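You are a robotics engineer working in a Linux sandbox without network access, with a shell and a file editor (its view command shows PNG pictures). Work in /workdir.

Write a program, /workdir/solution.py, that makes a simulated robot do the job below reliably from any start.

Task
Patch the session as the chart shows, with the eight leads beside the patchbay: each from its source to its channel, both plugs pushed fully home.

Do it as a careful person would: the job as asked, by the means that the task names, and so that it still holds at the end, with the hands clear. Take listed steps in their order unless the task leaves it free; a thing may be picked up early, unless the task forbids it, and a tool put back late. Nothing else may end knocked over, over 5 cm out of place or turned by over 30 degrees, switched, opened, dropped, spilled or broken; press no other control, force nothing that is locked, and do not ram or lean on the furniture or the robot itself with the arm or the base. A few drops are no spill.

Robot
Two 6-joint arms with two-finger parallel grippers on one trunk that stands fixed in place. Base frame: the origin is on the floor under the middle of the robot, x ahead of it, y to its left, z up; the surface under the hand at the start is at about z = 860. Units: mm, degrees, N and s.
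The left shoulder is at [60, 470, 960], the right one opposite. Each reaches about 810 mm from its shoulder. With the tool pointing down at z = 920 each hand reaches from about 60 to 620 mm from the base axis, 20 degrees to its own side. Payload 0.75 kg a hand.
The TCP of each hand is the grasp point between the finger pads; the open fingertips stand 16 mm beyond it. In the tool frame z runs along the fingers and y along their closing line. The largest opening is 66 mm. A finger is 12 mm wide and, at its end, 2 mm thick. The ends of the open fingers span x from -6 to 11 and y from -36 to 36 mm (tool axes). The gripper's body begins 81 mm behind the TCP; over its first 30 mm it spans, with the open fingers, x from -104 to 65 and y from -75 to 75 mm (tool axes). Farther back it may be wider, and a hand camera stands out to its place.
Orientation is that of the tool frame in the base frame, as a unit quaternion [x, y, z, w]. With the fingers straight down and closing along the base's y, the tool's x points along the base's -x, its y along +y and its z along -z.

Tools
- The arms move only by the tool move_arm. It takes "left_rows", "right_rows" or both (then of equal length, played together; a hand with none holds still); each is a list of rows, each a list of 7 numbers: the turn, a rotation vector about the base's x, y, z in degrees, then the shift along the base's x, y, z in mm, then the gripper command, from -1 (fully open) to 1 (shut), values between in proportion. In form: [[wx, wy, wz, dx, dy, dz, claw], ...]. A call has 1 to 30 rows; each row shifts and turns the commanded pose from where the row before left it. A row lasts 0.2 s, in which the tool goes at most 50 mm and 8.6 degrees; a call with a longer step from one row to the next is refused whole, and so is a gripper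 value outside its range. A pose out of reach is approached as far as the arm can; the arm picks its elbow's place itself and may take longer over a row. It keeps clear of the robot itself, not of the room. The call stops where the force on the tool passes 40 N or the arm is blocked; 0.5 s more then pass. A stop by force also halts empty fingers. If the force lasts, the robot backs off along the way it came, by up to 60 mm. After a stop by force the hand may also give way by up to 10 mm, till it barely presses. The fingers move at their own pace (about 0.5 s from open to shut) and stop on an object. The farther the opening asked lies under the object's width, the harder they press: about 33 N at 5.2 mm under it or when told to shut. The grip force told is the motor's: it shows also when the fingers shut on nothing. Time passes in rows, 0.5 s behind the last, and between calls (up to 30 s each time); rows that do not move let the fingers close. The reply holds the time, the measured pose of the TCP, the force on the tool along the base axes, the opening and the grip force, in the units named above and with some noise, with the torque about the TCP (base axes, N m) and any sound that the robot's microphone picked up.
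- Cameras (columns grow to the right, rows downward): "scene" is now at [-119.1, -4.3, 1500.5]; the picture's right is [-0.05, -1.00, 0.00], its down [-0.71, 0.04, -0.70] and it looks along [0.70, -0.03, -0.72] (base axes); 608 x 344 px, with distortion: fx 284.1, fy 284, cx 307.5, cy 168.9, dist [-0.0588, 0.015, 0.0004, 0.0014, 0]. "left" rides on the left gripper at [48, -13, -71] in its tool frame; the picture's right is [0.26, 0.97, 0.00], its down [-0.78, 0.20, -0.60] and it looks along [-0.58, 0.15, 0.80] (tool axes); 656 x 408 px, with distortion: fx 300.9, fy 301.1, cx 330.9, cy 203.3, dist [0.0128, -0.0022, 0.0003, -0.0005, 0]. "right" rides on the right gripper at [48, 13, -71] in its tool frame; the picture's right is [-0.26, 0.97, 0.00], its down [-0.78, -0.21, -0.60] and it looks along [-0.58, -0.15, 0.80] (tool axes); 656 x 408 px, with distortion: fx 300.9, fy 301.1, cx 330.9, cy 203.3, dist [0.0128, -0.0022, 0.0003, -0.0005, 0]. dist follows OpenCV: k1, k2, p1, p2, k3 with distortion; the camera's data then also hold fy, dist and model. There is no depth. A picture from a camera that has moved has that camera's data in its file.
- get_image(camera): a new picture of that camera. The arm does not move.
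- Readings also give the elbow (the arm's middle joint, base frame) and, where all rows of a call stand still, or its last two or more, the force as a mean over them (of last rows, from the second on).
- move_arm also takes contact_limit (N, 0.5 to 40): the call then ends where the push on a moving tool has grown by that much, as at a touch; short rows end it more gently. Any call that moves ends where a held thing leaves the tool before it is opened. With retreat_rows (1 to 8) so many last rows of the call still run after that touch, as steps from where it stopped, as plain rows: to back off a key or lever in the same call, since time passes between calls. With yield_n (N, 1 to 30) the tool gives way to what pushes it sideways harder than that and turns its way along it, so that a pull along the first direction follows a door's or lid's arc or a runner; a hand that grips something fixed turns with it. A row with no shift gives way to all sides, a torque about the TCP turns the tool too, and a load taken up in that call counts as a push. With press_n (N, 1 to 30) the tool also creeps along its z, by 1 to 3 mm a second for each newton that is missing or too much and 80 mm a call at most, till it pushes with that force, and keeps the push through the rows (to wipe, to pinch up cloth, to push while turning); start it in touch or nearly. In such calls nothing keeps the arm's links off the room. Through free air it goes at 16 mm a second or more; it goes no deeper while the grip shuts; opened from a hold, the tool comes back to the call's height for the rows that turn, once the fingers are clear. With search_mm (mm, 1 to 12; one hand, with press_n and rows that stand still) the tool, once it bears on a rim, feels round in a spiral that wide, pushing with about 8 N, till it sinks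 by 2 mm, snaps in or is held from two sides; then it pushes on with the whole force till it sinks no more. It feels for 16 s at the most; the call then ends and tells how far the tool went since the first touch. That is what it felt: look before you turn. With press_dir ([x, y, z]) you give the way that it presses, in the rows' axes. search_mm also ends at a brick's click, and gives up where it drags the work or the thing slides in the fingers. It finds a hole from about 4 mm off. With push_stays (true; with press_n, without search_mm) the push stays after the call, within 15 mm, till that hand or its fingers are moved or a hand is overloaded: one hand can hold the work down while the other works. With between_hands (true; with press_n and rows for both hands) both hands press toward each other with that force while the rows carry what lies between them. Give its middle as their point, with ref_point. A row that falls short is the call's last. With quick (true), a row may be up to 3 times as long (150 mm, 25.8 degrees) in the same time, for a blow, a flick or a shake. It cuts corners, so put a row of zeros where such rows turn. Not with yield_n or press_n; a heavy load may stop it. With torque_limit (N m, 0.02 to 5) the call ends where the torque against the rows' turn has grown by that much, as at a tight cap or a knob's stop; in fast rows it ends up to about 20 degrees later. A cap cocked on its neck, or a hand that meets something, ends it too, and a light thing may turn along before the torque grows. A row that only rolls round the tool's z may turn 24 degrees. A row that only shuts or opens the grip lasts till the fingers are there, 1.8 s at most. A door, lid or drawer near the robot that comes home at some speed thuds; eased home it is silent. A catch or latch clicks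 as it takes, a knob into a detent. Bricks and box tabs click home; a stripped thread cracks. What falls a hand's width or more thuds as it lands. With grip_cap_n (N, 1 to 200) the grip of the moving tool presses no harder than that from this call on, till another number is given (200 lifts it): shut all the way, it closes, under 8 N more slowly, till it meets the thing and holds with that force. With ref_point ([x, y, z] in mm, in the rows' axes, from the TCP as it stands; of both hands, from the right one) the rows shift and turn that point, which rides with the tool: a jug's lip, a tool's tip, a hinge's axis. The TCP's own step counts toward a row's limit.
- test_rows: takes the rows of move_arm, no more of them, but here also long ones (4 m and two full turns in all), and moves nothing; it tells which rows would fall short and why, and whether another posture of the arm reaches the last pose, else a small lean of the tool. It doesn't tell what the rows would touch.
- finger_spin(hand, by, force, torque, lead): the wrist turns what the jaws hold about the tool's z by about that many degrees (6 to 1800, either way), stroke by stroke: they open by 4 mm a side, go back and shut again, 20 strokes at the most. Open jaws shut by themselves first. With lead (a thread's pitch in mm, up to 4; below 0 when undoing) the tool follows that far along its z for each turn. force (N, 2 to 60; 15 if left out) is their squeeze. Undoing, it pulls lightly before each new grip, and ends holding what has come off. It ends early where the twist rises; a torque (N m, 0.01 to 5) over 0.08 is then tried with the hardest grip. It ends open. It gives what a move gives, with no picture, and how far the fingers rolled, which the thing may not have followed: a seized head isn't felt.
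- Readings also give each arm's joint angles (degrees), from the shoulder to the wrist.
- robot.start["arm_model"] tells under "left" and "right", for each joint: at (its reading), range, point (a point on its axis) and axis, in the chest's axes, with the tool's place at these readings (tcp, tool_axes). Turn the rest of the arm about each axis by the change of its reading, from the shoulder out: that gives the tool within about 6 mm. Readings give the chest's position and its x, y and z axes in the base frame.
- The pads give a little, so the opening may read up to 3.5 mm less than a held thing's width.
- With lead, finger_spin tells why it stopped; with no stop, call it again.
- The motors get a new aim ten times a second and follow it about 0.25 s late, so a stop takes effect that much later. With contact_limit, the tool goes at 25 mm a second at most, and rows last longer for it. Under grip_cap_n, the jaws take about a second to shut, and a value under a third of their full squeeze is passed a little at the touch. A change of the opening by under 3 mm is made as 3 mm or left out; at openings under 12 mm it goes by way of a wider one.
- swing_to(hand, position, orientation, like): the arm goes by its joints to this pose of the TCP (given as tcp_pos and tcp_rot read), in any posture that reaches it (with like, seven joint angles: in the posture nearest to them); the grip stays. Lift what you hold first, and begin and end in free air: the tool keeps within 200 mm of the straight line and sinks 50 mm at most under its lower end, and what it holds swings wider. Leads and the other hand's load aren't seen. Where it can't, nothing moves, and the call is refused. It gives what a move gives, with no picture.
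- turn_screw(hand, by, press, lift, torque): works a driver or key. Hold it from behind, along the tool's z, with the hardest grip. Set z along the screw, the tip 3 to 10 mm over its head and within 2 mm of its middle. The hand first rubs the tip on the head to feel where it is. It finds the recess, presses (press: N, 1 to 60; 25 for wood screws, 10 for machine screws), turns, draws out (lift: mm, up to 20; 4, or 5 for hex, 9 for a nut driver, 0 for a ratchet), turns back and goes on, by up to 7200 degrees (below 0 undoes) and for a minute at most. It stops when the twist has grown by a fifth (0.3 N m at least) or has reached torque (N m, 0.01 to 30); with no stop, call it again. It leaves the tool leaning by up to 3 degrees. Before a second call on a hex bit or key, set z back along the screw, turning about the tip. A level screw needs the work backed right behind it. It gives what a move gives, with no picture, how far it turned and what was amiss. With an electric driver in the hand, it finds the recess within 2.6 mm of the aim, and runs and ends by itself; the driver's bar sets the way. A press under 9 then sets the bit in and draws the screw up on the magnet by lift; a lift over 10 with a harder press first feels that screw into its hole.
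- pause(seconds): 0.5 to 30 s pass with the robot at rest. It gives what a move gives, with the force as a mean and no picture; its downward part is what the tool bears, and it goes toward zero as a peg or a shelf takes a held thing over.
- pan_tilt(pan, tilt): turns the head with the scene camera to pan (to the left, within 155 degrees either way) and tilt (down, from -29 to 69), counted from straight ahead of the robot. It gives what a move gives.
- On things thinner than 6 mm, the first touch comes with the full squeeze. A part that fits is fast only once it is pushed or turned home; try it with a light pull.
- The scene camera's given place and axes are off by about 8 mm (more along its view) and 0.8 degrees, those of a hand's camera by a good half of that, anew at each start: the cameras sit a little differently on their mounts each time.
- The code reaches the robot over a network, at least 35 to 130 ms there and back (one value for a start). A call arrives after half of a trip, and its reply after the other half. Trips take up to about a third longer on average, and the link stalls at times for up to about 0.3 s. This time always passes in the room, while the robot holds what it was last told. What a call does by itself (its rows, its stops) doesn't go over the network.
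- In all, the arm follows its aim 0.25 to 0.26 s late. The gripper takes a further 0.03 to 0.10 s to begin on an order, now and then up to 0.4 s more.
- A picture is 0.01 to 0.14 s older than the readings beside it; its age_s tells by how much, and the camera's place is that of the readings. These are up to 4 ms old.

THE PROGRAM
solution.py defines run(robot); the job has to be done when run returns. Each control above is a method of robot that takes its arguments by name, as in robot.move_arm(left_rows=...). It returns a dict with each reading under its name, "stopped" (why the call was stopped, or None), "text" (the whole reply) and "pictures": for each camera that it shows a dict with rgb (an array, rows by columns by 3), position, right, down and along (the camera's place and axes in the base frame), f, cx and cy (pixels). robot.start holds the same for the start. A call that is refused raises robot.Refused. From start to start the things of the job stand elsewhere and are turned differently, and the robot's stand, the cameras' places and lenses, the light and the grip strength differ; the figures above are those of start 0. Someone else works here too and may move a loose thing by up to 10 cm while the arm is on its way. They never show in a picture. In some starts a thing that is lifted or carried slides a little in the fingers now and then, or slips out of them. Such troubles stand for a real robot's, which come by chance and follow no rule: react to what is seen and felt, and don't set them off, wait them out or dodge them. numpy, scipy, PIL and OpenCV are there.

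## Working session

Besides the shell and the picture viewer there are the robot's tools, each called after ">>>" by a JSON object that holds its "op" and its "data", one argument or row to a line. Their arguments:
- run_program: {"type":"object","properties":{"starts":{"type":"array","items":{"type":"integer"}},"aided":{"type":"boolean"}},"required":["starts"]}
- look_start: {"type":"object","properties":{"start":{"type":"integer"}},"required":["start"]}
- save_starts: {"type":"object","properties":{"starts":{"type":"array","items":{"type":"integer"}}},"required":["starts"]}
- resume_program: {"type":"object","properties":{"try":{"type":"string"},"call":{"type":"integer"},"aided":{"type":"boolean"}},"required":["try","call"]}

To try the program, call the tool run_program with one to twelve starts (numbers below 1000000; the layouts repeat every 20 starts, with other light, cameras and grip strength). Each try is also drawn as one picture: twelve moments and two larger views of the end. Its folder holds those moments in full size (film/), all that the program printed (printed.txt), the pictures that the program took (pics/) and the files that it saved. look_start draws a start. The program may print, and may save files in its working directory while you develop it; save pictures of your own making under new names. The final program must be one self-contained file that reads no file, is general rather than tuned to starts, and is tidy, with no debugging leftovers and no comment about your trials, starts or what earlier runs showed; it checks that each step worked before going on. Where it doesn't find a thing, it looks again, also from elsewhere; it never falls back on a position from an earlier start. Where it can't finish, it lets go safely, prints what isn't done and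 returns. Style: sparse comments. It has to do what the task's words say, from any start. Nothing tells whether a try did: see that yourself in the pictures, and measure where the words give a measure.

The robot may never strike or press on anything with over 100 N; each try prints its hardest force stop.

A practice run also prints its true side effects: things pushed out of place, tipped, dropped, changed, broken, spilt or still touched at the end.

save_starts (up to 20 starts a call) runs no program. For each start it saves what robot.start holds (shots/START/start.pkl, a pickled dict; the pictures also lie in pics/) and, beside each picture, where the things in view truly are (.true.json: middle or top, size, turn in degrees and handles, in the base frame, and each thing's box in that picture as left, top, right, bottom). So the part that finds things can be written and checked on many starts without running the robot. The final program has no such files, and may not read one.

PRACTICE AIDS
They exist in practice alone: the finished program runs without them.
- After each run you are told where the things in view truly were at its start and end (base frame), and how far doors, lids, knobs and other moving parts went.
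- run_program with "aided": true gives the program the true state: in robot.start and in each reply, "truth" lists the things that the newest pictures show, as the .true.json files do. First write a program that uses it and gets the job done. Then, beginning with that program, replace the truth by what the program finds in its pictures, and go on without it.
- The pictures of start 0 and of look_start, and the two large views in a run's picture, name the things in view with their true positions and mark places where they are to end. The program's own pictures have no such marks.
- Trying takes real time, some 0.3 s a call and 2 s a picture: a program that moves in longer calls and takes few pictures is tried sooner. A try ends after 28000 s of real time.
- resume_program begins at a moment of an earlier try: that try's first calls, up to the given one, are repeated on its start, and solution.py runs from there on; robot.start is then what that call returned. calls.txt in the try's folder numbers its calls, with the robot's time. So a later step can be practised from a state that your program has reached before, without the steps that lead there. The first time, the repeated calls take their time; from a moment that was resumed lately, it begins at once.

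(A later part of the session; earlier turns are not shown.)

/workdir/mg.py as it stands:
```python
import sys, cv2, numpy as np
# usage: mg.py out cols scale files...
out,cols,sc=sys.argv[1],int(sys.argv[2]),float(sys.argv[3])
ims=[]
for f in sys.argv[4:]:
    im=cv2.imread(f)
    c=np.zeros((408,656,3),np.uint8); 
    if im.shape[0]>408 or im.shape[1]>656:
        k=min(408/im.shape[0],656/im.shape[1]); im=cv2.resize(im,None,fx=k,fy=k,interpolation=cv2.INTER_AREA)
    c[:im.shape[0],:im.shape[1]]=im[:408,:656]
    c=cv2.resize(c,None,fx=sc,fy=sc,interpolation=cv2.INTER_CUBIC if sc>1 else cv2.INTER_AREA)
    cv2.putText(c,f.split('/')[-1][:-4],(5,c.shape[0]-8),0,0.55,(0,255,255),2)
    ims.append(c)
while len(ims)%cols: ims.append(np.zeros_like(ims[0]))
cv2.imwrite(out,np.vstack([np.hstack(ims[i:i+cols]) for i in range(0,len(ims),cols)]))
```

View /workdir/v/a.png

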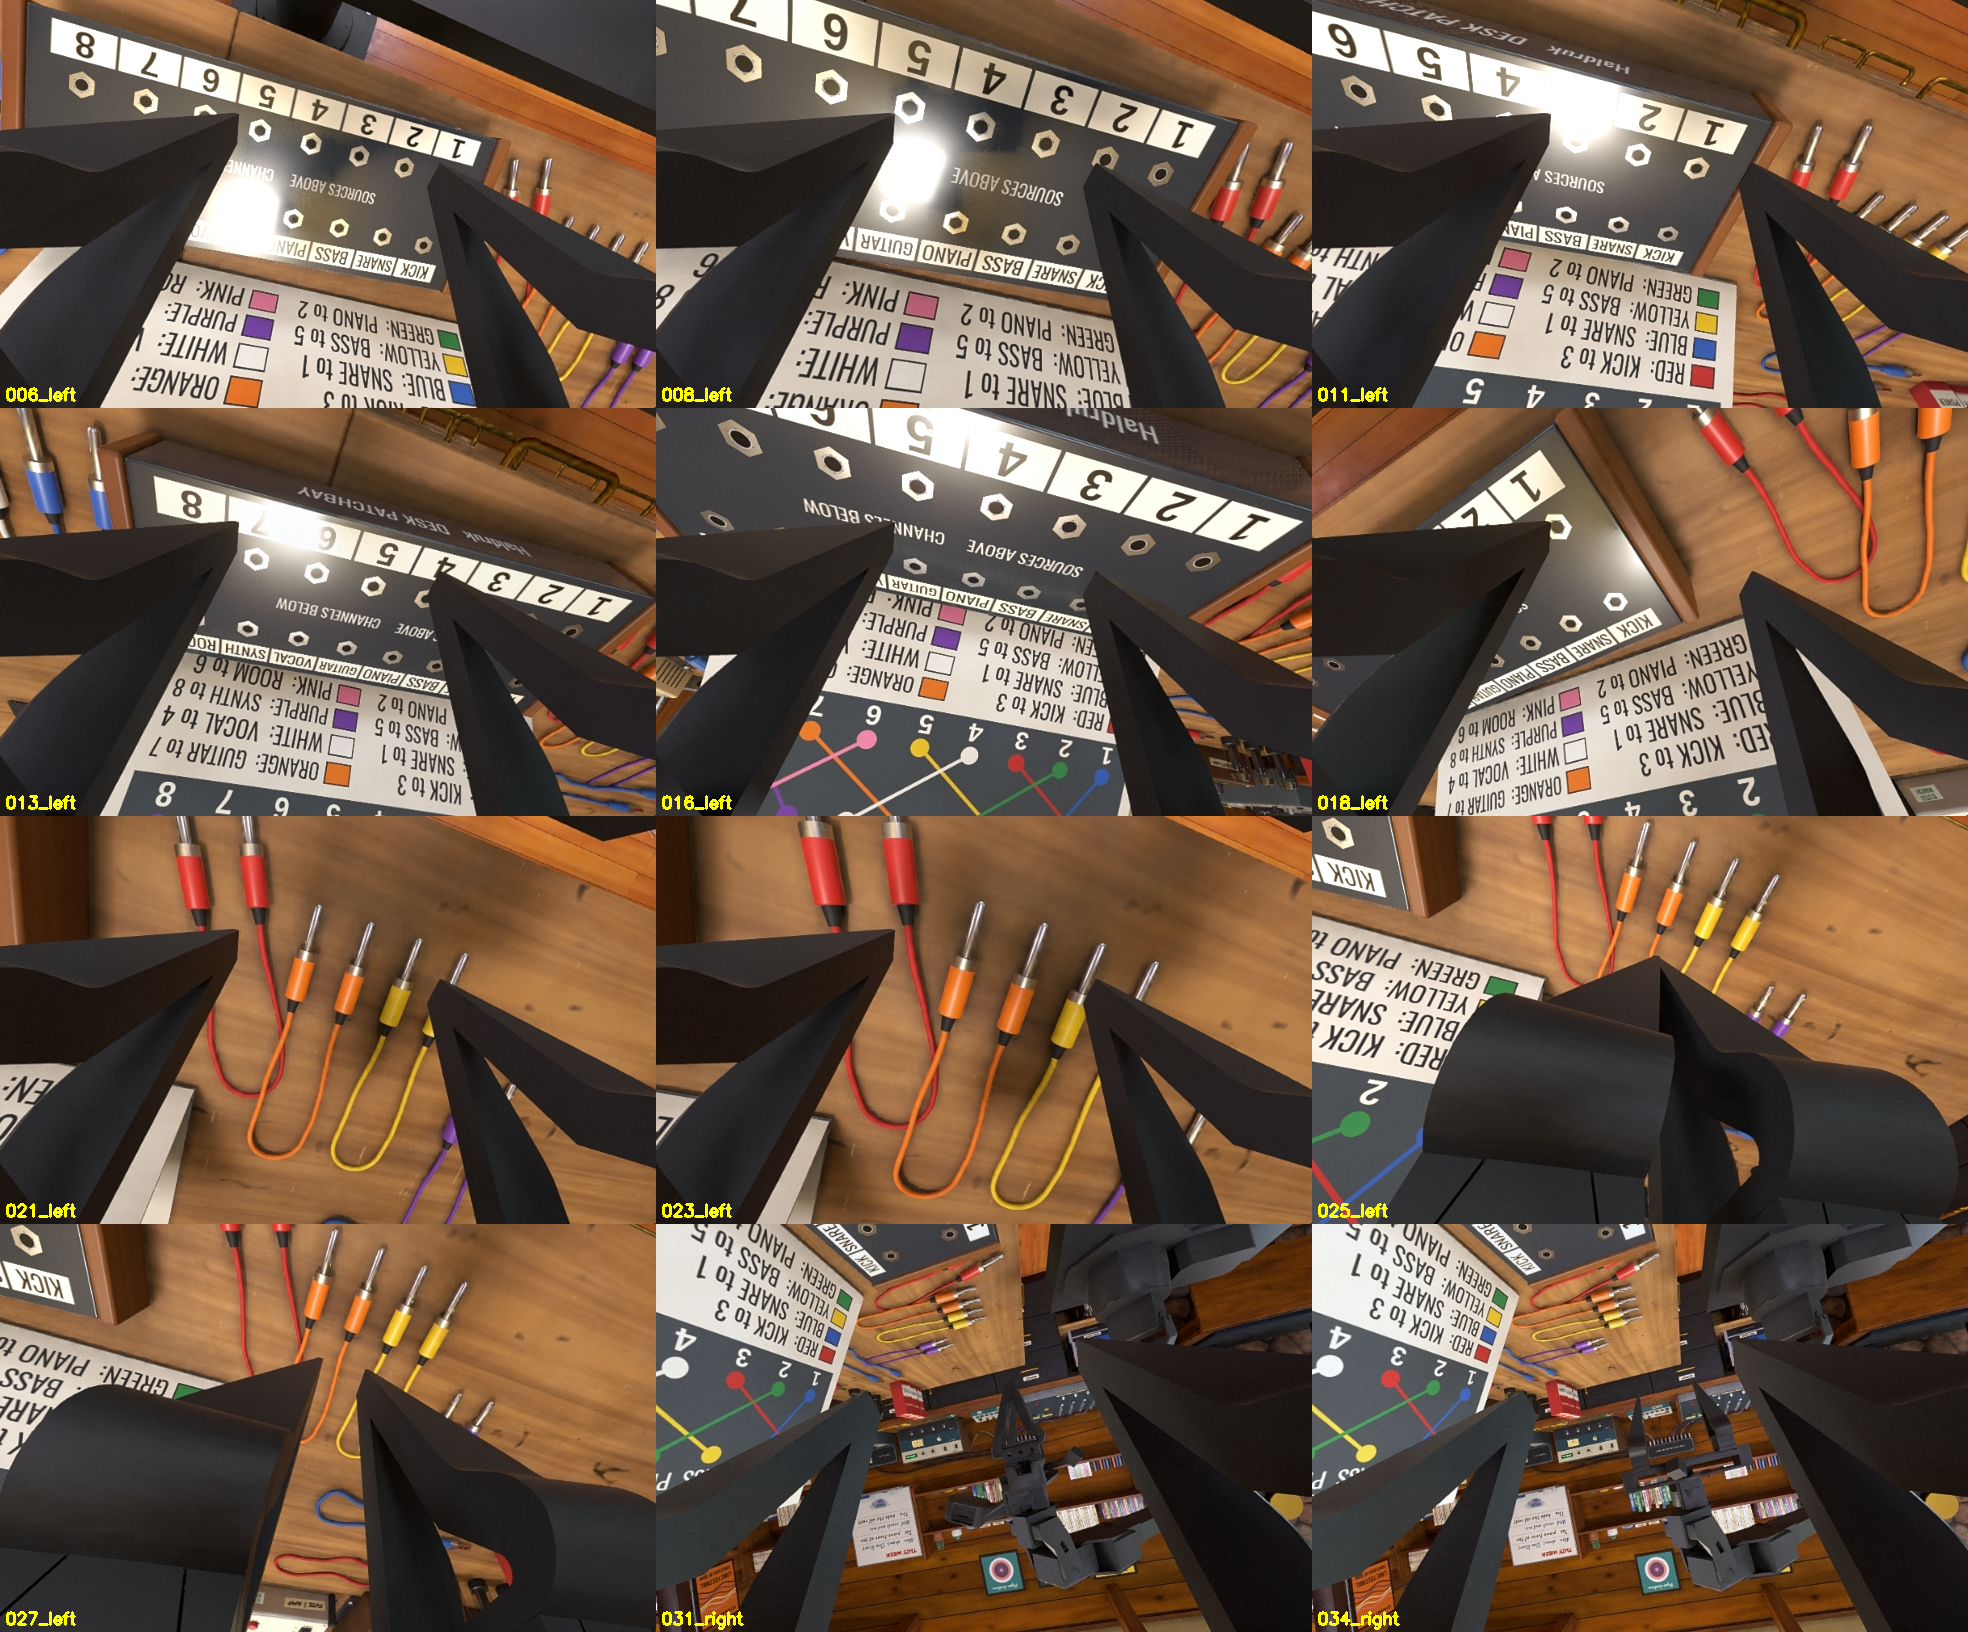

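```bash
cd /workdir; cat > crop.py <<'E'
import sys, cv2, numpy as np
# crop.py out scale file x0 y0 x1 y1 [file ...]
out,sc=sys.argv[1],float(sys.argv[2]); a=sys.argv[3:]; ims=[]
for i in range(0,len(a),5):
    im=cv2.imread(a[i]); x0,y0,x1,y1=map(int,a[i+1:i+5])
    c=cv2.resize(im[y0:y1,x0:x1],None,fx=sc,fy=sc,interpolation=cv2.INTER_CUBIC)
    c=(255*(c/255.)**0.7).astype(np.uint8)
    for x in range((x0//20+1)*20,x1,20): cv2.putText(c,str(x),(int((x-x0+.5)*sc),12),0,0.35,(0,255,255),1); cv2.line(c,(int((x-x0+.5)*sc),0),(int((x-x0+.5)*sc),6),(0,255,255))
    for y in range((y0//20+1)*20,y1,20): cv2.putText(c,str(y),(6,int((y-y0+.5)*sc)+4),0,0.35,(0,255,255),1); cv2.line(c,(0,int((y-y0+.5)*sc)),(6,int((y-y0+.5)*sc)),(0,255,255))
    ims.append(c)
H=max(i.shape[0] for i in ims)
cv2.imwrite(out,np.hstack([np.pad(i,((0,H-i.shape[0]),(0,4),(0,0))) for i in ims]))
E
P=runs/003_start0/pics; python3 crop.py v/a.png 4 $P/031_right.png 270 140 450 360 $P/034_right.png 280 140 460 360 $P/023_left.png 300 70 400 250
python3 - <<'E'
import pickle
L=pickle.load(open('/workdir/runs/003_start0/log.pkl','rb'))
print(L[1][1]['text'], L[1][1]['taken'])
E
```

```text
taken 
```

View /workdir/v/a.png

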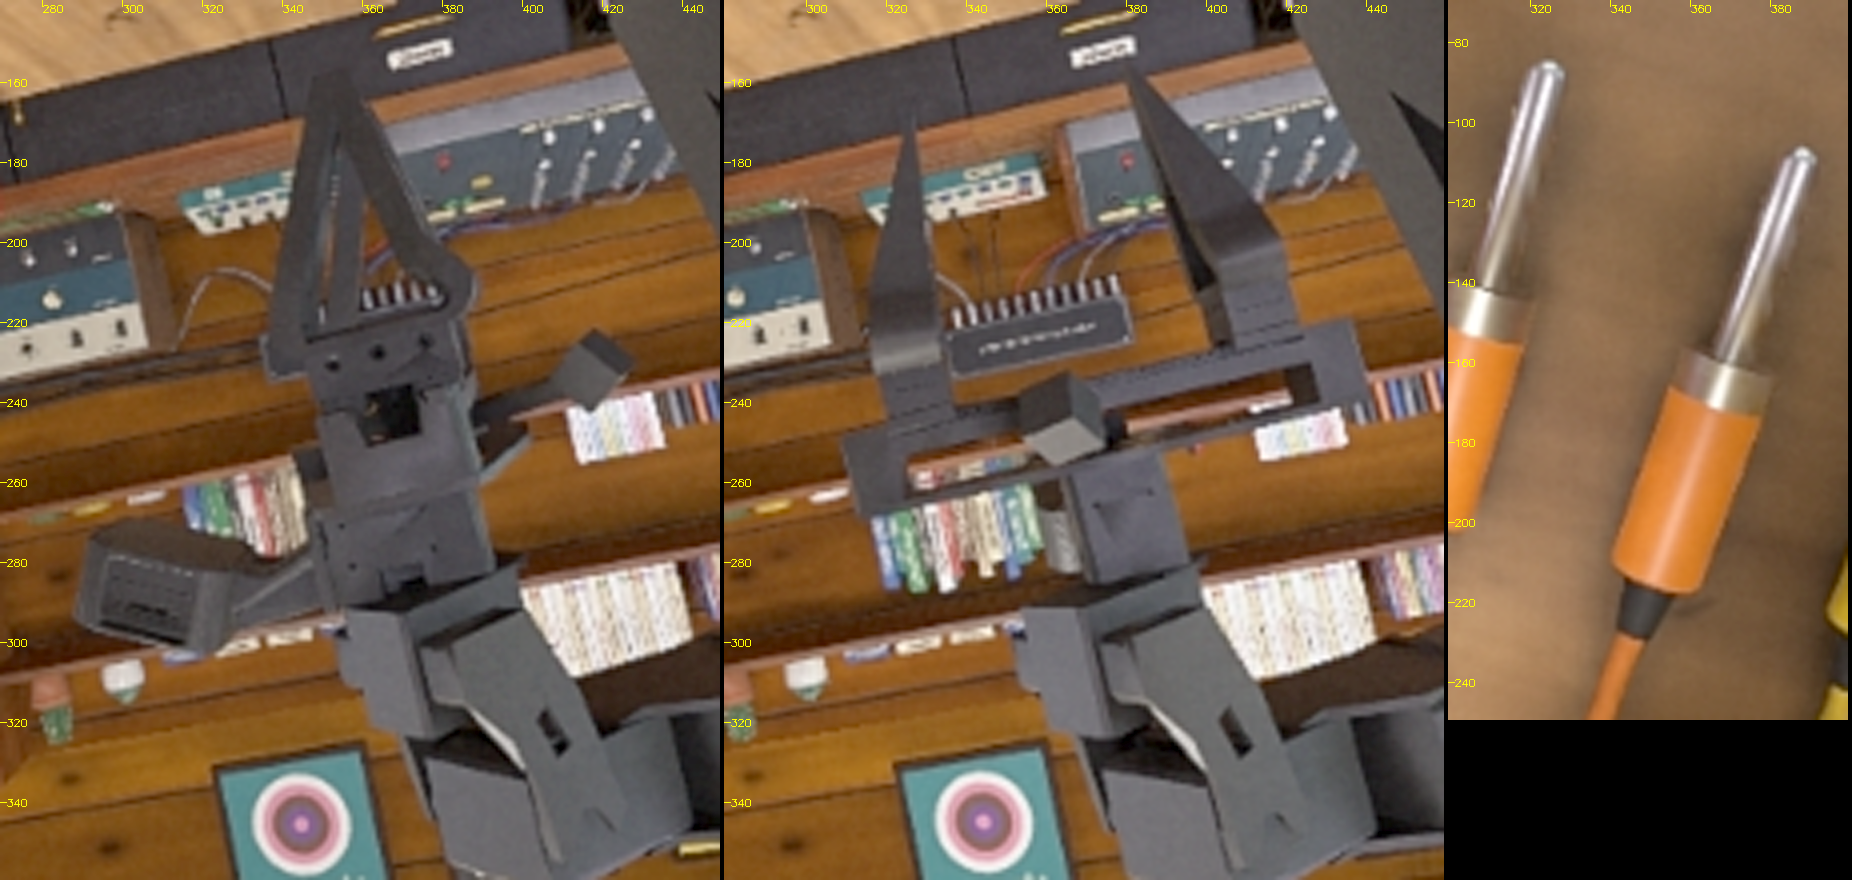

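```bash
cd /workdir; cat > geo.py <<'E'
import json, cv2, numpy as np
from scipy.optimize import least_squares
from scipy.spatial.transform import Rotation as Rot
P='runs/003_start0/pics/'
obs={
'006_left':{'C8':(82,85),'C7':(146,101),'C5':(260,131),'C4':(311,144),'C3':(359,156),'C2':(404,168),'S4':(293,219),'S3':(339,228),'S2':(382,237),'S1':(423,245)},
'008_left':{'C7':(88,63),'C6':(175,87),'C5':(253,108),'C4':(325,127),'C3':(389,144),'C2':(449,160),'C1':(504,174),'S5':(236,211),'S4':(300,223),'S3':(358,234),'S2':(412,245)},
'011_left':{'C6':(46,91),'C5':(125,109),'C2':(326,155),'C1':(384,168),'S3':(254,215),'S2':(306,225),'S1':(355,234)},
'013_left':{'C7':(256,151),'C6':(316,165),'C5':(373,178),'C1':(571,223),'S7':(247,221),'S6':(298,231),'S5':(347,240),'S4':(393,249)},
'016_left':{'C7':(84,30),'C6':(176,55),'C5':(261,78),'C4':(340,99),'C3':(413,119),'C2':(482,137),'C1':(546,154),'S8':(61,113),'S5':(258,159),'S4':(317,172),'S3':(372,184)},
}
def refine(im,u):
    g=im.astype(float).mean(2); u=np.array(u,float)
    for it in range(3):
        x,y=int(round(u[0])),int(round(u[1])); r=8
        w=g[y-r:y+r+1,x-r:x+r+1]; c=w[r-1:r+2,r-1:r+2].mean(); th=c+0.35*(np.percentile(w,80)-c)
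        n,l=cv2.connectedComponents((w<th).astype(np.uint8),connectivity=4)
        m=l==l[r,r]; yy,xx=np.nonzero(m); u=np.array([x-r+xx.mean(),y-r+yy.mean()])
    return u
cams={}
for k in obs:
    j=json.load(open(P+k+'.json')); im=cv2.imread(P+k+'.png')
    K=np.array([[j['f'],0,j['cx']],[0,j['fy'],j['cy']],[0,0,1]])
    cams[k]=(np.array(j['position']),np.array([j['right'],j['down'],j['along']]).T)
    for n in obs[k]:
        u=refine(im,obs[k][n]); obs[k][n]=cv2.undistortPoints(u.reshape(1,1,2),K,np.array(j['dist'],float)).ravel()
def model(x,n):
    i=int(n[1])-4.5
    return x[:3]+Rot.from_rotvec(x[3:6]).apply([x[7]/2*(1 if n[0]=='S' else -1),-i*x[6],0])
def res(x):
    r=[]
    for a,k in enumerate(obs):
        p,R=cams[k]; d=x[8+6*a:14+6*a]; p=p+d[:3]; R=Rot.from_rotvec(d[3:]).as_matrix()@R
        for n,u in obs[k].items():
            q=R.T@(model(x,n)-p); r+=list((q[:2]/q[2]-u)*300/0.3)
        r+=list(d[:3]/4)+list(d[3:]/0.04)
    return np.array(r)
s=least_squares(res,np.r_[350,50,900,0,0,0,36,70,np.zeros(30)],loss='soft_l1')
x=s.x; print(x[:3],np.degrees(x[3:6]),x[6:8]); print(np.c_[x[8:].reshape(-1,6)[:,:3],np.degrees(x[8:].reshape(-1,6)[:,3:])].round(1)); print(np.abs(s.fun).mean()*0.3)
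# rectified views
out=[]
for a,k in enumerate(obs):
    j=json.load(open(P+k+'.json')); im=cv2.imread(P+k+'.png')
    K=np.array([[j['f'],0,j['cx']],[0,j['fy'],j['cy']],[0,0,1]])
    p,R=cams[k]; d=x[8+6*a:14+6*a]; p=p+d[:3]; R=Rot.from_rotvec(d[3:]).as_matrix()@R
    X,Y=np.meshgrid(np.arange(90,-90,-.5),np.arange(200,-200,-.5),indexing='ij')
    W=x[:3]+Rot.from_rotvec(x[3:6]).apply(np.c_[X.ravel(),Y.ravel(),0*X.ravel()])
    q=(W-p)@R; u,_=cv2.projectPoints(q,np.zeros(3),np.zeros(3),K,np.array(j['dist'],float)); u=u.reshape(*X.shape,2).astype(np.float32)
    out.append(cv2.remap(im,u[...,0],u[...,1],cv2.INTER_CUBIC))
out.append(out[0]*0)
cv2.imwrite('v/a.png',np.vstack([np.hstack(out[i:i+2]) for i in (0,2,4)]))
E
python3 geo.py
```

```text
[351.14156342  42.57859754 908.07470523] [-0.70355512  0.31351146  0.83049064] [37.9797749 59.9096358]
[[ 0.4 -2.5 -2.4  1.6 -0.2  1.2]
 [ 0.7 -1.8 -1.2  0.9 -0.1  0.9]
 [ 4.1  2.4 -0.5 -0.3 -0.4  0.7]
 [-4.8  0.6  1.9 -0.5 -0.7  1.5]
 [-1.   1.1  2.4 -2.1 -0.6  0.3]]
0.20561222023837442
```

View /workdir/v/a.png

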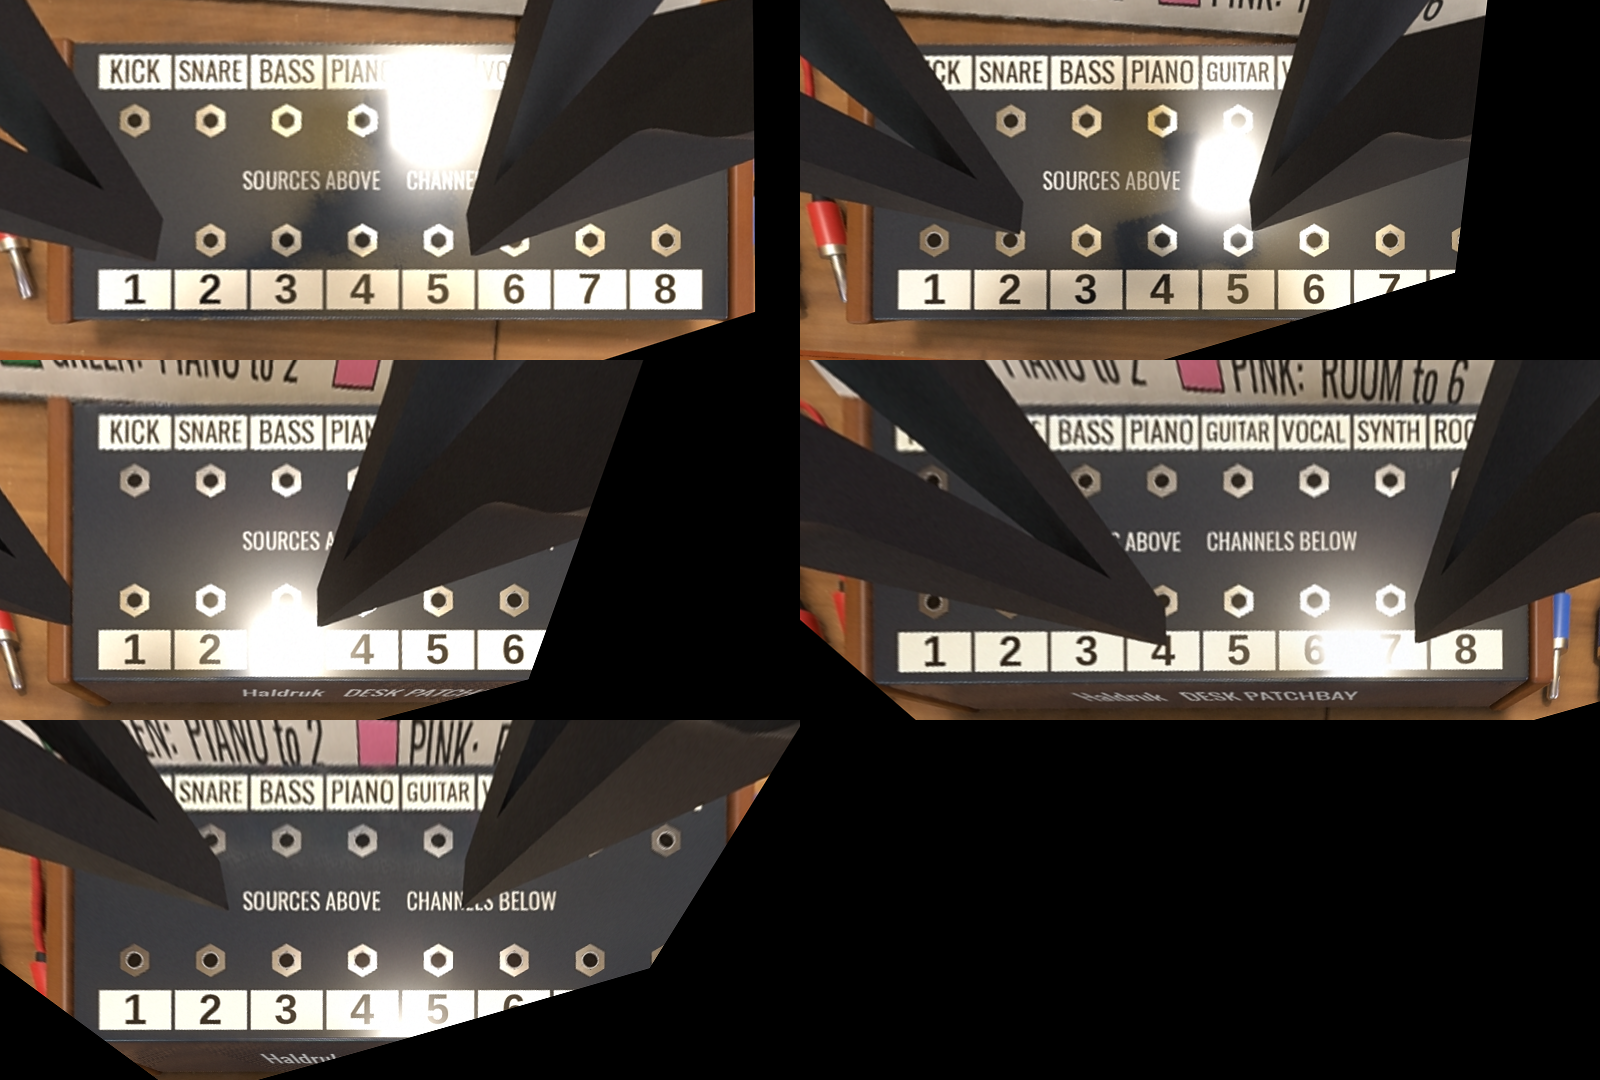

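```bash
cd /workdir; df -h . | tail -1; cat > xlib.py <<'E'
import time, pickle, os, json
import numpy as np, cv2
from scipy.spatial.transform import Rotation as Rot
np.set_printoptions(precision=1, suppress=True, linewidth=200)
DOWN=Rot.from_quat([0,1,0,0])
def ori(yaw=0,pitch=0):
    return Rot.from_euler('z',yaw,degrees=True)*Rot.from_euler('y',pitch,degrees=True)*DOWN
def claw(gap): return float(np.clip(1-2*gap/66,-1,1))
class X:
    def __init__(s,robot):
        s.robot=robot; s.r=robot.start; s.n=0; s.log=[]
        s.cmd={h:s.pose(h) for h in ('left','right')}
        s.g={h:(1 if s.r[h+'_grip_force']>5 else claw(s.r[h+'_finger_gap'])) for h in s.cmd}
    def pose(s,h): return np.array(s.r[h+'_tcp_pos']), Rot.from_quat(s.r[h+'_tcp_rot'])
    def call(s,h,rows,**kw):
        r=s.robot.move_arm(**{h+'_rows':[[float(v) for v in w] for w in rows]},**kw); s.r=r; s.n+=1
        p,R=s.cmd[h]
        for w in rows: p=p+np.array(w[3:6]); R=Rot.from_rotvec(w[:3],degrees=True)*R
        s.cmd[h]=(p,R); s.g[h]=rows[-1][6]
        q,Q=s.pose(h)
        print(s.n,h,'at',q,'err',q-p,(Q*R.inv()).as_rotvec(degrees=True),'F',r[h+'_contact_force'],'gap',r[h+'_finger_gap'],r[h+'_grip_force'],'t',r['clock'],r['stopped'],flush=True)
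        extra={k:v for k,v in r.items() if k not in s.robot.start and 'mean force' not in k and 'allow' not in k}
        if extra: print('   ',extra)
        if r['stopped'] or np.linalg.norm(q-p)>20:
            print('   TEXT',[l for l in r['text'].split('\n') if not l.startswith(('left_','right_','chest','head'))]); s.cmd[h]=(q,Q)
        s.log.append(dict(h=h,rows=rows,kw=kw,cmd=(p,R.as_quat()),r={k:v for k,v in r.items() if k!='pictures'}))
        return r
    def go(s,h,p,R=None,gap=None,v=35,hold=0,**kw):
        p0,R0=s.cmd[h]; R=R0 if R is None else R
        g=s.g[h] if gap is None else claw(gap)
        d=np.array(p,float)-p0; w=(R*R0.inv()).as_rotvec(degrees=True)
        n=int(max(np.linalg.norm(d)/v,np.linalg.norm(w)/8))+1
        return s.call(h,[[*(w/n),*(d/n),g]]*n+[[0,0,0,0,0,0,g]]*hold,**kw)
    def by(s,h,d,**kw): return s.go(h,s.cmd[h][0]+np.array(d,float),**kw)
    def img(s,c,tag=''):
        r=s.robot.get_image(camera=c); s.n+=1
        p=r['pictures'][c]; s.truth=r.get('truth')
        os.makedirs('im',exist_ok=True); cv2.imwrite(f'im/{s.n:03d}_{c[0]}_{tag}.png',p['rgb'][...,::-1])
        s.log.append(dict(img=f'im/{s.n:03d}_{c[0]}_{tag}.png',pic={k:v for k,v in p.items() if k!='rgb'},truth=s.truth,r={k:v for k,v in s.r.items() if k!='pictures'}))
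        return p
    def show(s,name):
        T=s.truth['things'] if isinstance(s.truth,dict) else s.truth
        for t in T or []:
            if name in t['name']: print('    T',{k:v for k,v in t.items() if k not in('size','box')})
    def save(s): pickle.dump(s.log,open('log.pkl','wb'))
def ray(p,u):
    K=np.array([[p['f'],0,p['cx']],[0,p['fy'],p['cy']],[0,0,1]])
    n=cv2.undistortPoints(np.array(u,float).reshape(1,1,2),K,np.array(p['dist'],float)).ravel()
    return np.array(p['right'])*n[0]+np.array(p['down'])*n[1]+np.array(p['along'])
def onplane(p,u,z):
    d=ray(p,u); o=np.array(p['position']); return o+d*(z-o[2])/d[2]
def blobs(p,h0,h1,smin=170):
    hsv=cv2.cvtColor(p['rgb'],cv2.COLOR_RGB2HSV)
    m=((hsv[...,0]>=h0)&(hsv[...,0]<=h1)&(hsv[...,1]>smin)&(hsv[...,2]>110)).astype(np.uint8)
    m=cv2.morphologyEx(m,cv2.MORPH_OPEN,cv2.getStructuringElement(cv2.MORPH_ELLIPSE,(13,13)))
    n,l,st,c=cv2.connectedComponentsWithStats(m)
    return [c[i] for i in range(1,n) if st[i,4]>200]
E
cat > e.py <<'E'
def run(robot):
    x=X(robot); L='left'; R='right'
    try:
        x.go(R,[300,-200,1100],ori(60,-40))
        x.go(L,[340,426,1000],ori(0,20),gap=34)
        x.go(L,[380,426,925],ori(0,35))
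        p=x.img(L,'pre')
        b=[onplane(p,c,866) for c in blobs(p,19,32,150)]; print(b)
        t=min(b,key=lambda q:np.linalg.norm(q-[364,426,866]))
        q=x.pose(L)[0]; off=x.cmd[L][0]-q
        x.go(L,t+[9,0,25]+off,v=20)
        p=x.img(L,'pre2')
        x.by(L,[0,0,-30],contact_limit=4,v=5)
        x.img(L,'down')
        x.by(L,[0,0,0],gap=0); x.img(L,'shut'); x.show('yellow')
        x.by(L,[0,0,60]); x.img(L,'up'); x.show('yellow')
        x.go(L,[330,330,1080],ori(0,-20)); x.img('scene'); x.show('yellow')
        x.go(L,[300,250,1250],ori(0,-55)); x.img('scene'); x.show('yellow')
        x.go(R,[280,50,1020],ori(90,-60))
        for i in range(4):
            x.img(R,'hang'); x.show('yellow'); robot.pause(seconds=0.6)
        x.img(L,'held')
    finally: x.save()
E
cat xlib.py e.py > solution.py
```

```text
/dev/vda        252G  1.5G   80G   2% /
```

>>> {"op": "run_program", "data": {
  "starts": [0,20],
  "aided": true
}}

```text
start 0: the program ran to its end; ended at 23 s after 26 calls; force stops 0; side effects: patch yellow lead b is still touched; picture: runs/004_start0/film.png
truly, at the start (base frame, mm): red patch lead middle [408.0, 325.0, 863.0]; red patch plug middle [302.0, 308.0, 866.0], turned 110.0 degrees; red patch plug middle [313.0, 274.0, 866.0], turned 109.0 degrees; blue patch lead middle [445.0, -180.0, 863.0]; blue patch plug middle [339.0, -163.0, 866.0], turned 91.0 degrees; blue patch plug middle [340.0, -199.0, 866.0], turned 91.0 degrees; yellow patch lead middle [457.0, 444.0, 863.0]; yellow patch plug middle [351.0, 462.0, 866.0], turned 90.0 degrees; yellow patch plug middle [351.0, 426.0, 866.0], turned 90.0 degrees; green patch lead middle [457.0, -324.0, 863.0]; green patch plug middle [351.0, -306.0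, 866.0], turned 90.0 degrees; green patch plug middle [351.0, -342.0, 866.0], turned 90.0 degrees; orange patch lead middle [457.0, 372.0, 865.0]; orange patch plug middle [351.0, 390.0, 866.0], turned 90.0 degrees; orange patch plug middle [351.0, 354.0, 866.0], turned 90.0 degrees; white patch lead middle [455.0, -253.0, 863.0]
truly, at the end (base frame, mm): red patch lead middle [408.0, 325.0, 863.0]; red patch plug middle [302.0, 308.0, 866.0], turned 110.0 degrees; red patch plug middle [313.0, 274.0, 866.0], turned 109.0 degrees; blue patch lead middle [445.0, -180.0, 863.0]; blue patch plug middle [339.0, -163.0, 866.0], turned 91.0 degrees; blue patch plug middle [340.0, -199.0, 866.0], turned 91.0 degrees; yellow patch lead middle [341.0, 238.0, 1165.0]; yellow patch plug middle [340.0, 232.0, 987.0], turned -136.0 degrees; yellow patch plug middle [314.0, 248.0, 1228.0], turned 24.0 degrees; green patch lead middle [457.0, -324.0, 863.0]; green patch plug middle [351.0, -306.0, 866.0], turned 90.0 degrees; green patch plug middle [351.0, -342.0, 866.0], turned 90.0 degrees; orange patch lead middle [457.0, 372.0, 865.0]; orange patch plug middle [350.0, 387.0, 867.0], turned 92.0 degrees; orange patch plug middle [351.0, 354.0, 866.0], turned 90.0 degrees; white patch lead middle [455.0, -253.0, 863.0]
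p_z': [1020.0, 1089.0]}
15 left at [ 301.   247.3 1245.6] err [ 1.  -2.7 -4.4] [ 1.5  0.5 -0.2] F [0.1, 6.4, -6.8] gap 11.9 33.3 t 15.4 None
    T {'name': 'yellow patch lead', 'centre': [346.0, 261.0, 1169.0], 'corners': [[314.0, 249.0, 1263.0], [359.0, 248.0, 1186.0], [360.0, 250.0, 1170.0], [341.0, 286.0, 1030.0]], 'top_z': 1282.0}
    T {'name': 'yellow patch plug', 'centre': [337.0, 290.0, 995.0], 'yaw': -125.0, 'tilt': 9, 'foot_top_z': [958.0, 1032.0]}
    T {'name': 'yellow patch plug', 'centre': [314.0, 248.0, 1227.0], 'yaw': 23.0, 'tilt': 1, 'foot_top_z': [1191.0, 1263.0]}
17 right at [ 280.4   45.2 1015.1] err [ 0.4 -4.8 -4.9] [-1.3  1.2  0.4] F [-6.6, -8.9, -0.5] gap 65.9 0.1 t 17.6 None
    T {'name': 'yellow patch lead', 'centre': [346.0, 265.0, 1167.0], 'corners': [[314.0, 249.0, 1264.0], [356.0, 251.0, 1189.0], [358.0, 256.0, 1157.0], [347.0, 296.0, 1029.0]], 'top_z': 1282.0}
    T {'name': 'yellow patch plug', 'centre': [346.0, 302.0, 993.0], 'yaw': -125.0, 'tilt': 9, 'foot_top_z': [956.0, 1030.0]}
    T {'name': 'yellow patch plug', 'centre': [314.0, 248.0, 1228.0], 'yaw': 23.0, 'tilt': 1, 'foot_top_z': [1191.0, 1264.0]}
    T {'name': 'yellow patch lead', 'centre': [347.0, 263.0, 1166.0], 'corners': [[314.0, 249.0, 1264.0], [357.0, 249.0, 1189.0], [359.0, 253.0, 1157.0], [352.0, 291.0, 1028.0]], 'top_z': 1283.0}
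    T {'name': 'yellow patch plug', 'centre': [352.0, 296.0, 992.0], 'yaw': -126.0, 'tilt': 8, 'foot_top_z': [955.0, 1029.0]}
    T {'name': 'yellow patch plug', 'centre': [314.0, 248.0, 1228.0], 'yaw': 23.0, 'tilt': 2, 'foot_top_z': [1192.0, 1264.0]}
    T {'name': 'yellow patch lead', 'centre': [344.0, 247.0, 1165.0], 'corners': [[314.0, 249.0, 1264.0], [354.0, 237.0, 1162.0], [348.0, 257.0, 1033.0], [314.0, 249.0, 1269.0]], 'top_z': 1282.0}
    T {'name': 'yellow patch plug', 'centre': [347.0, 256.0, 987.0], 'yaw': -132.0, 'tilt': 2, 'foot_top_z': [951.0, 1023.0]}
    T {'name': 'yellow patch plug', 'centre': [314.0, 248.0, 1228.0], 'yaw': 23.0, 'tilt': 2, 'foot_top_z': [1192.0, 1264.0]}
    T {'name': 'yellow patch lead', 'centre': [341.0, 234.0, 1165.0], 'corners': [[314.0, 249.0, 1264.0], [350.0, 222.0, 1152.0], [350.0, 223.0, 1169.0], [316.0, 250.0, 1278.0]], 'top_z': 1283.0}
    T {'name': 'yellow patch plug', 'centre': [339.0, 222.0, 988.0], 'yaw': -137.0, 'tilt': 7, 'foot_top_z': [951.0, 1024.0]}
    T {'name': 'yellow patch plug', 'centre': [314.0, 248.0, 1228.0], 'yaw': 24.0, 'tilt': 2, 'foot_top_z': [1192.0, 1264.0]}

start 20: the program ran to its end; ended at 24 s after 26 calls; force stops 0; side effects: patch yellow lead b is still touched; picture: runs/004_start20/film.png
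truly, at the start (base frame, mm): red patch lead middle [408.0, 325.0, 863.0]; red patch plug middle [302.0, 308.0, 866.0], turned 110.0 degrees; red patch plug middle [313.0, 274.0, 866.0], turned 109.0 degrees; blue patch lead middle [445.0, -180.0, 863.0]; blue patch plug middle [339.0, -163.0, 866.0], turned 91.0 degrees; blue patch plug middle [340.0, -199.0, 866.0], turned 91.0 degrees; yellow patch lead middle [457.0, 444.0, 863.0]; yellow patch plug middle [351.0, 462.0, 866.0], turned 90.0 degrees; yellow patch plug middle [351.0, 426.0, 866.0], turned 90.0 degrees; green patch lead middle [457.0, -324.0, 863.0]; green patch plug middle [351.0, -306.0, 866.0], turned 90.0 degrees; green patch plug middle [351.0, -342.0, 866.0], turned 90.0 degrees; orange patch lead middle [457.0, 372.0, 865.0]; orange patch plug middle [351.0, 390.0, 866.0], turned 90.0 degrees; orange patch plug middle [351.0, 354.0, 866.0], turned 90.0 degrees; white patch lead middle [455.0, -253.0, 863.0]
truly, at the end (base frame, mm): red patch lead middle [408.0, 325.0, 863.0]; red patch plug middle [302.0, 308.0, 866.0], turned 110.0 degrees; red patch plug middle [313.0, 274.0, 866.0], turned 109.0 degrees; blue patch lead middle [445.0, -180.0, 863.0]; blue patch plug middle [339.0, -163.0, 866.0], turned 91.0 degrees; blue patch plug middle [340.0, -199.0, 866.0], turned 91.0 degrees; yellow patch lead middle [340.0, 238.0, 1164.0]; yellow patch plug middle [337.0, 229.0, 986.0], turned -137.0 degrees; yellow patch plug middle [312.0, 249.0, 1229.0], turned 24.0 degrees; green patch lead middle [457.0, -324.0, 863.0]; green patch plug middle [351.0, -306.0, 866.0], turned 90.0 degrees; green patch plug middle [351.0, -342.0, 866.0], turned 90.0 degrees; orange patch lead middle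 [457.0, 372.0, 865.0]; orange patch plug middle [351.0, 390.0, 866.0], turned 90.0 degrees; orange patch plug middle [351.0, 354.0, 866.0], turned 90.0 degrees; white patch lead middle [455.0, -253.0, 863.0]
_z': [1026.0, 1093.0]}
15 left at [ 300.1  249.1 1246.6] err [ 0.1 -0.9 -3.4] [ 1.1  0.1 -0.2] F [0.1, 5.0, -5.4] gap 11.8 32.5 t 15.6 None
    T {'name': 'yellow patch lead', 'centre': [347.0, 268.0, 1169.0], 'corners': [[314.0, 251.0, 1264.0], [361.0, 255.0, 1191.0], [361.0, 258.0, 1164.0], [341.0, 298.0, 1031.0]], 'top_z': 1282.0}
    T {'name': 'yellow patch plug', 'centre': [338.0, 303.0, 996.0], 'yaw': -123.0, 'tilt': 10, 'foot_top_z': [959.0, 1033.0]}
    T {'name': 'yellow patch plug', 'centre': [312.0, 250.0, 1228.0], 'yaw': 24.0, 'tilt': 5, 'foot_top_z': [1191.0, 1264.0]}
17 right at [ 282.1   46.8 1017.1] err [ 2.1 -3.2 -2.9] [-1.3  1.6  1. ] F [-5.1, -8.7, 0.7] gap 66.0 0.2 t 18.1 None
    T {'name': 'yellow patch lead', 'centre': [349.0, 253.0, 1165.0], 'corners': [[314.0, 251.0, 1264.0], [314.0, 251.0, 1264.0], [360.0, 243.0, 1157.0], [356.0, 265.0, 1029.0]], 'top_z': 1282.0}
    T {'name': 'yellow patch plug', 'centre': [357.0, 266.0, 988.0], 'yaw': -131.0, 'tilt': 1, 'foot_top_z': [951.0, 1024.0]}
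    T {'name': 'yellow patch plug', 'centre': [312.0, 250.0, 1228.0], 'yaw': 24.0, 'tilt': 5, 'foot_top_z': [1192.0, 1265.0]}
    T {'name': 'yellow patch lead', 'centre': [341.0, 231.0, 1166.0], 'corners': [[314.0, 251.0, 1264.0], [341.0, 216.0, 1024.0], [350.0, 219.0, 1164.0], [329.0, 253.0, 1279.0]], 'top_z': 1282.0}
    T {'name': 'yellow patch plug', 'centre': [339.0, 211.0, 989.0], 'yaw': -140.0, 'tilt': 10, 'foot_top_z': [952.0, 1026.0]}
    T {'name': 'yellow patch plug', 'centre': [312.0, 250.0, 1228.0], 'yaw': 24.0, 'tilt': 5, 'foot_top_z': [1192.0, 1265.0]}
    T {'name': 'yellow patch lead', 'centre': [344.0, 253.0, 1164.0], 'corners': [[314.0, 251.0, 1264.0], [314.0, 251.0, 1264.0], [354.0, 242.0, 1160.0], [346.0, 267.0, 1027.0]], 'top_z': 1282.0}
    T {'name': 'yellow patch plug', 'centre': [345.0, 268.0, 986.0], 'yaw': -133.0, 'tilt': 3, 'foot_top_z': [950.0, 1023.0]}
    T {'name': 'yellow patch plug', 'centre': [312.0, 249.0, 1228.0], 'yaw': 24.0, 'tilt': 5, 'foot_top_z': [1192.0, 1265.0]}
    T {'name': 'yellow patch lead', 'centre': [346.0, 264.0, 1165.0], 'corners': [[314.0, 251.0, 1264.0], [355.0, 250.0, 1187.0], [358.0, 254.0, 1155.0], [351.0, 292.0, 1026.0]], 'top_z': 1282.0}
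    T {'name': 'yellow patch plug', 'centre': [350.0, 297.0, 990.0], 'yaw': -128.0, 'tilt': 8, 'foot_top_z': [953.0, 1027.0]}
    T {'name': 'yellow patch plug', 'centre': [312.0, 249.0, 1228.0], 'yaw': 24.0, 'tilt': 5, 'foot_top_z': [1192.0, 1265.0]}
```

```bash
cd /workdir; ls -la --time-style=full-iso runs/ runs/00[4-9]*/ | grep -E "log.pkl|solution|start"
```

```text
drwxr-xr-x 3 agent agent 4096 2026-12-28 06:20:35.178692159 +0000 002_start1
drwxr-xr-x 4 agent agent 4096 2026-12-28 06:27:07.098706483 +0000 003_start0
drwxr-xr-x 5 agent agent 4096 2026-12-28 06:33:14.262719903 +0000 004_start0
drwxr-xr-x 5 agent agent 4096 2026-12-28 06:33:32.534720570 +0000 004_start20
runs/004_start0/:
-rw-r--r-- 1 agent agent   92080 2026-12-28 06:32:11.754717618 +0000 log.pkl
-rw-r--r-- 1 agent agent    4465 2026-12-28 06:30:26.810362451 +0000 solution.py
runs/004_start20/:
-rw-r--r-- 1 agent agent   92073 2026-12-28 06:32:12.669486801 +0000 log.pkl
-rw-r--r-- 1 agent agent    4465 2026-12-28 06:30:26.027230788 +0000 solution.py
```

```bash
cd /workdir; grep -v "^    T" runs/004_start0/printed.txt; grep "plug" runs/004_start0/printed.txt | head -6; python3 mg.py v/a.png 3 1 $(ls runs/004_start0/im/* | head -9) $(ls runs/004_start0/im/* | tail -1) runs/004_start20/im/008* $(ls runs/004_start20/im/* | tail -1)
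```

```text
1 right at [ 299.9 -199.4 1101.3] err [-0.1  0.6  1.3] [-0.3  1.3  0.6] F [5.3, 6.4, 4.5] gap 65.9 0.0 t 2.4 None
2 left at [ 339.5  425.3 1006.3] err [-0.5 -0.7  6.3] [-0.8 -0.8  0.5] F [-0.2, 0.0, 2.8] gap 33.8 0.0 t 4.9 None
3 left at [374.6 426.1 927.6] err [-5.4  0.1  2.6] [-0.3  0.   0.5] F [-9.4, 0.7, -0.5] gap 33.8 0.0 t 6.2 None
[array([361.5, 422.1, 866. ]), array([365.4, 455.7, 866. ])]
5 left at [375.  424.8 894.1] err [-0.9  2.8  5.7] [-0.6 -0.6  0.9] F [0.7, 0.2, 3.4] gap 33.8 0.0 t 7.3 None
7 left at [373.9 424.7 876.6] err [-2.   2.7 18.2] [-0.7 -0.2  0.8] F [-3.0, 0.7, -0.4] gap 33.8 0.0 t 9.3 stopped in row 7 (left hand): the force on the tool changed by as much as was asked; the commanded pose now lies on the row's line, as far along as the tool got
    {'stopped in row 7 (left hand)': "the force on the tool changed by as much as was asked; the commanded pose now lies on the row's line, as far along as the tool got"}
   TEXT ['clock: 9.3', "left joints allow a turn about the tool's z of: [180.0, -170.0]", "stopped in row 7 (left hand): the force on the tool changed by as much as was asked; the commanded pose now lies on the row's line, as far along as the tool got"]
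9 left at [373.4 424.6 877. ] err [-0.5 -0.1  0.4] [-0.   0.1 -0. ] F [-3.7, 1.0, 0.4] gap 11.9 33.2 t 10.3 None
11 left at [371.1 425.2 929.8] err [-2.8  0.5 -6.8] [ 0.2  1.6 -0.1] F [1.0, 0.7, -4.6] gap 11.9 33.0 t 11.3 None
13 left at [ 331.8  327.5 1077.5] err [ 1.8 -2.5 -2.5] [ 0.4  1.2 -0.3] F [5.7, -2.8, 3.2] gap 11.9 32.5 t 13.4 None
15 left at [ 301.   247.3 1245.6] err [ 1.  -2.7 -4.4] [ 1.5  0.5 -0.2] F [0.1, 6.4, -6.8] gap 11.9 33.3 t 15.4 None
17 right at [ 280.4   45.2 1015.1] err [ 0.4 -4.8 -4.9] [-1.3  1.2  0.4] F [-6.6, -8.9, -0.5] gap 65.9 0.1 t 17.6 None
    T {'name': 'yellow patch plug', 'centre': [351.0, 462.0, 866.0], 'yaw': 90.0, 'tilt': 90, 'foot_top_z': [857.0, 876.0]}
    T {'name': 'yellow patch plug', 'centre': [351.0, 426.0, 867.0], 'yaw': 92.0, 'tilt': 90, 'foot_top_z': [857.0, 876.0]}
    T {'name': 'yellow patch plug', 'centre': [351.0, 465.0, 867.0], 'yaw': -90.0, 'tilt': 90, 'foot_top_z': [860.0, 874.0]}
    T {'name': 'yellow patch plug', 'centre': [348.0, 426.0, 920.0], 'yaw': 96.0, 'tilt': 91, 'foot_top_z': [910.0, 930.0]}
    T {'name': 'yellow patch plug', 'centre': [368.0, 416.0, 882.0], 'yaw': -114.0, 'tilt': 55, 'foot_top_z': [854.0, 910.0]}
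    T {'name': 'yellow patch plug', 'centre': [329.0, 329.0, 1054.0], 'yaw': 29.0, 'tilt': 36, 'foot_top_z': [1020.0, 1089.0]}
```

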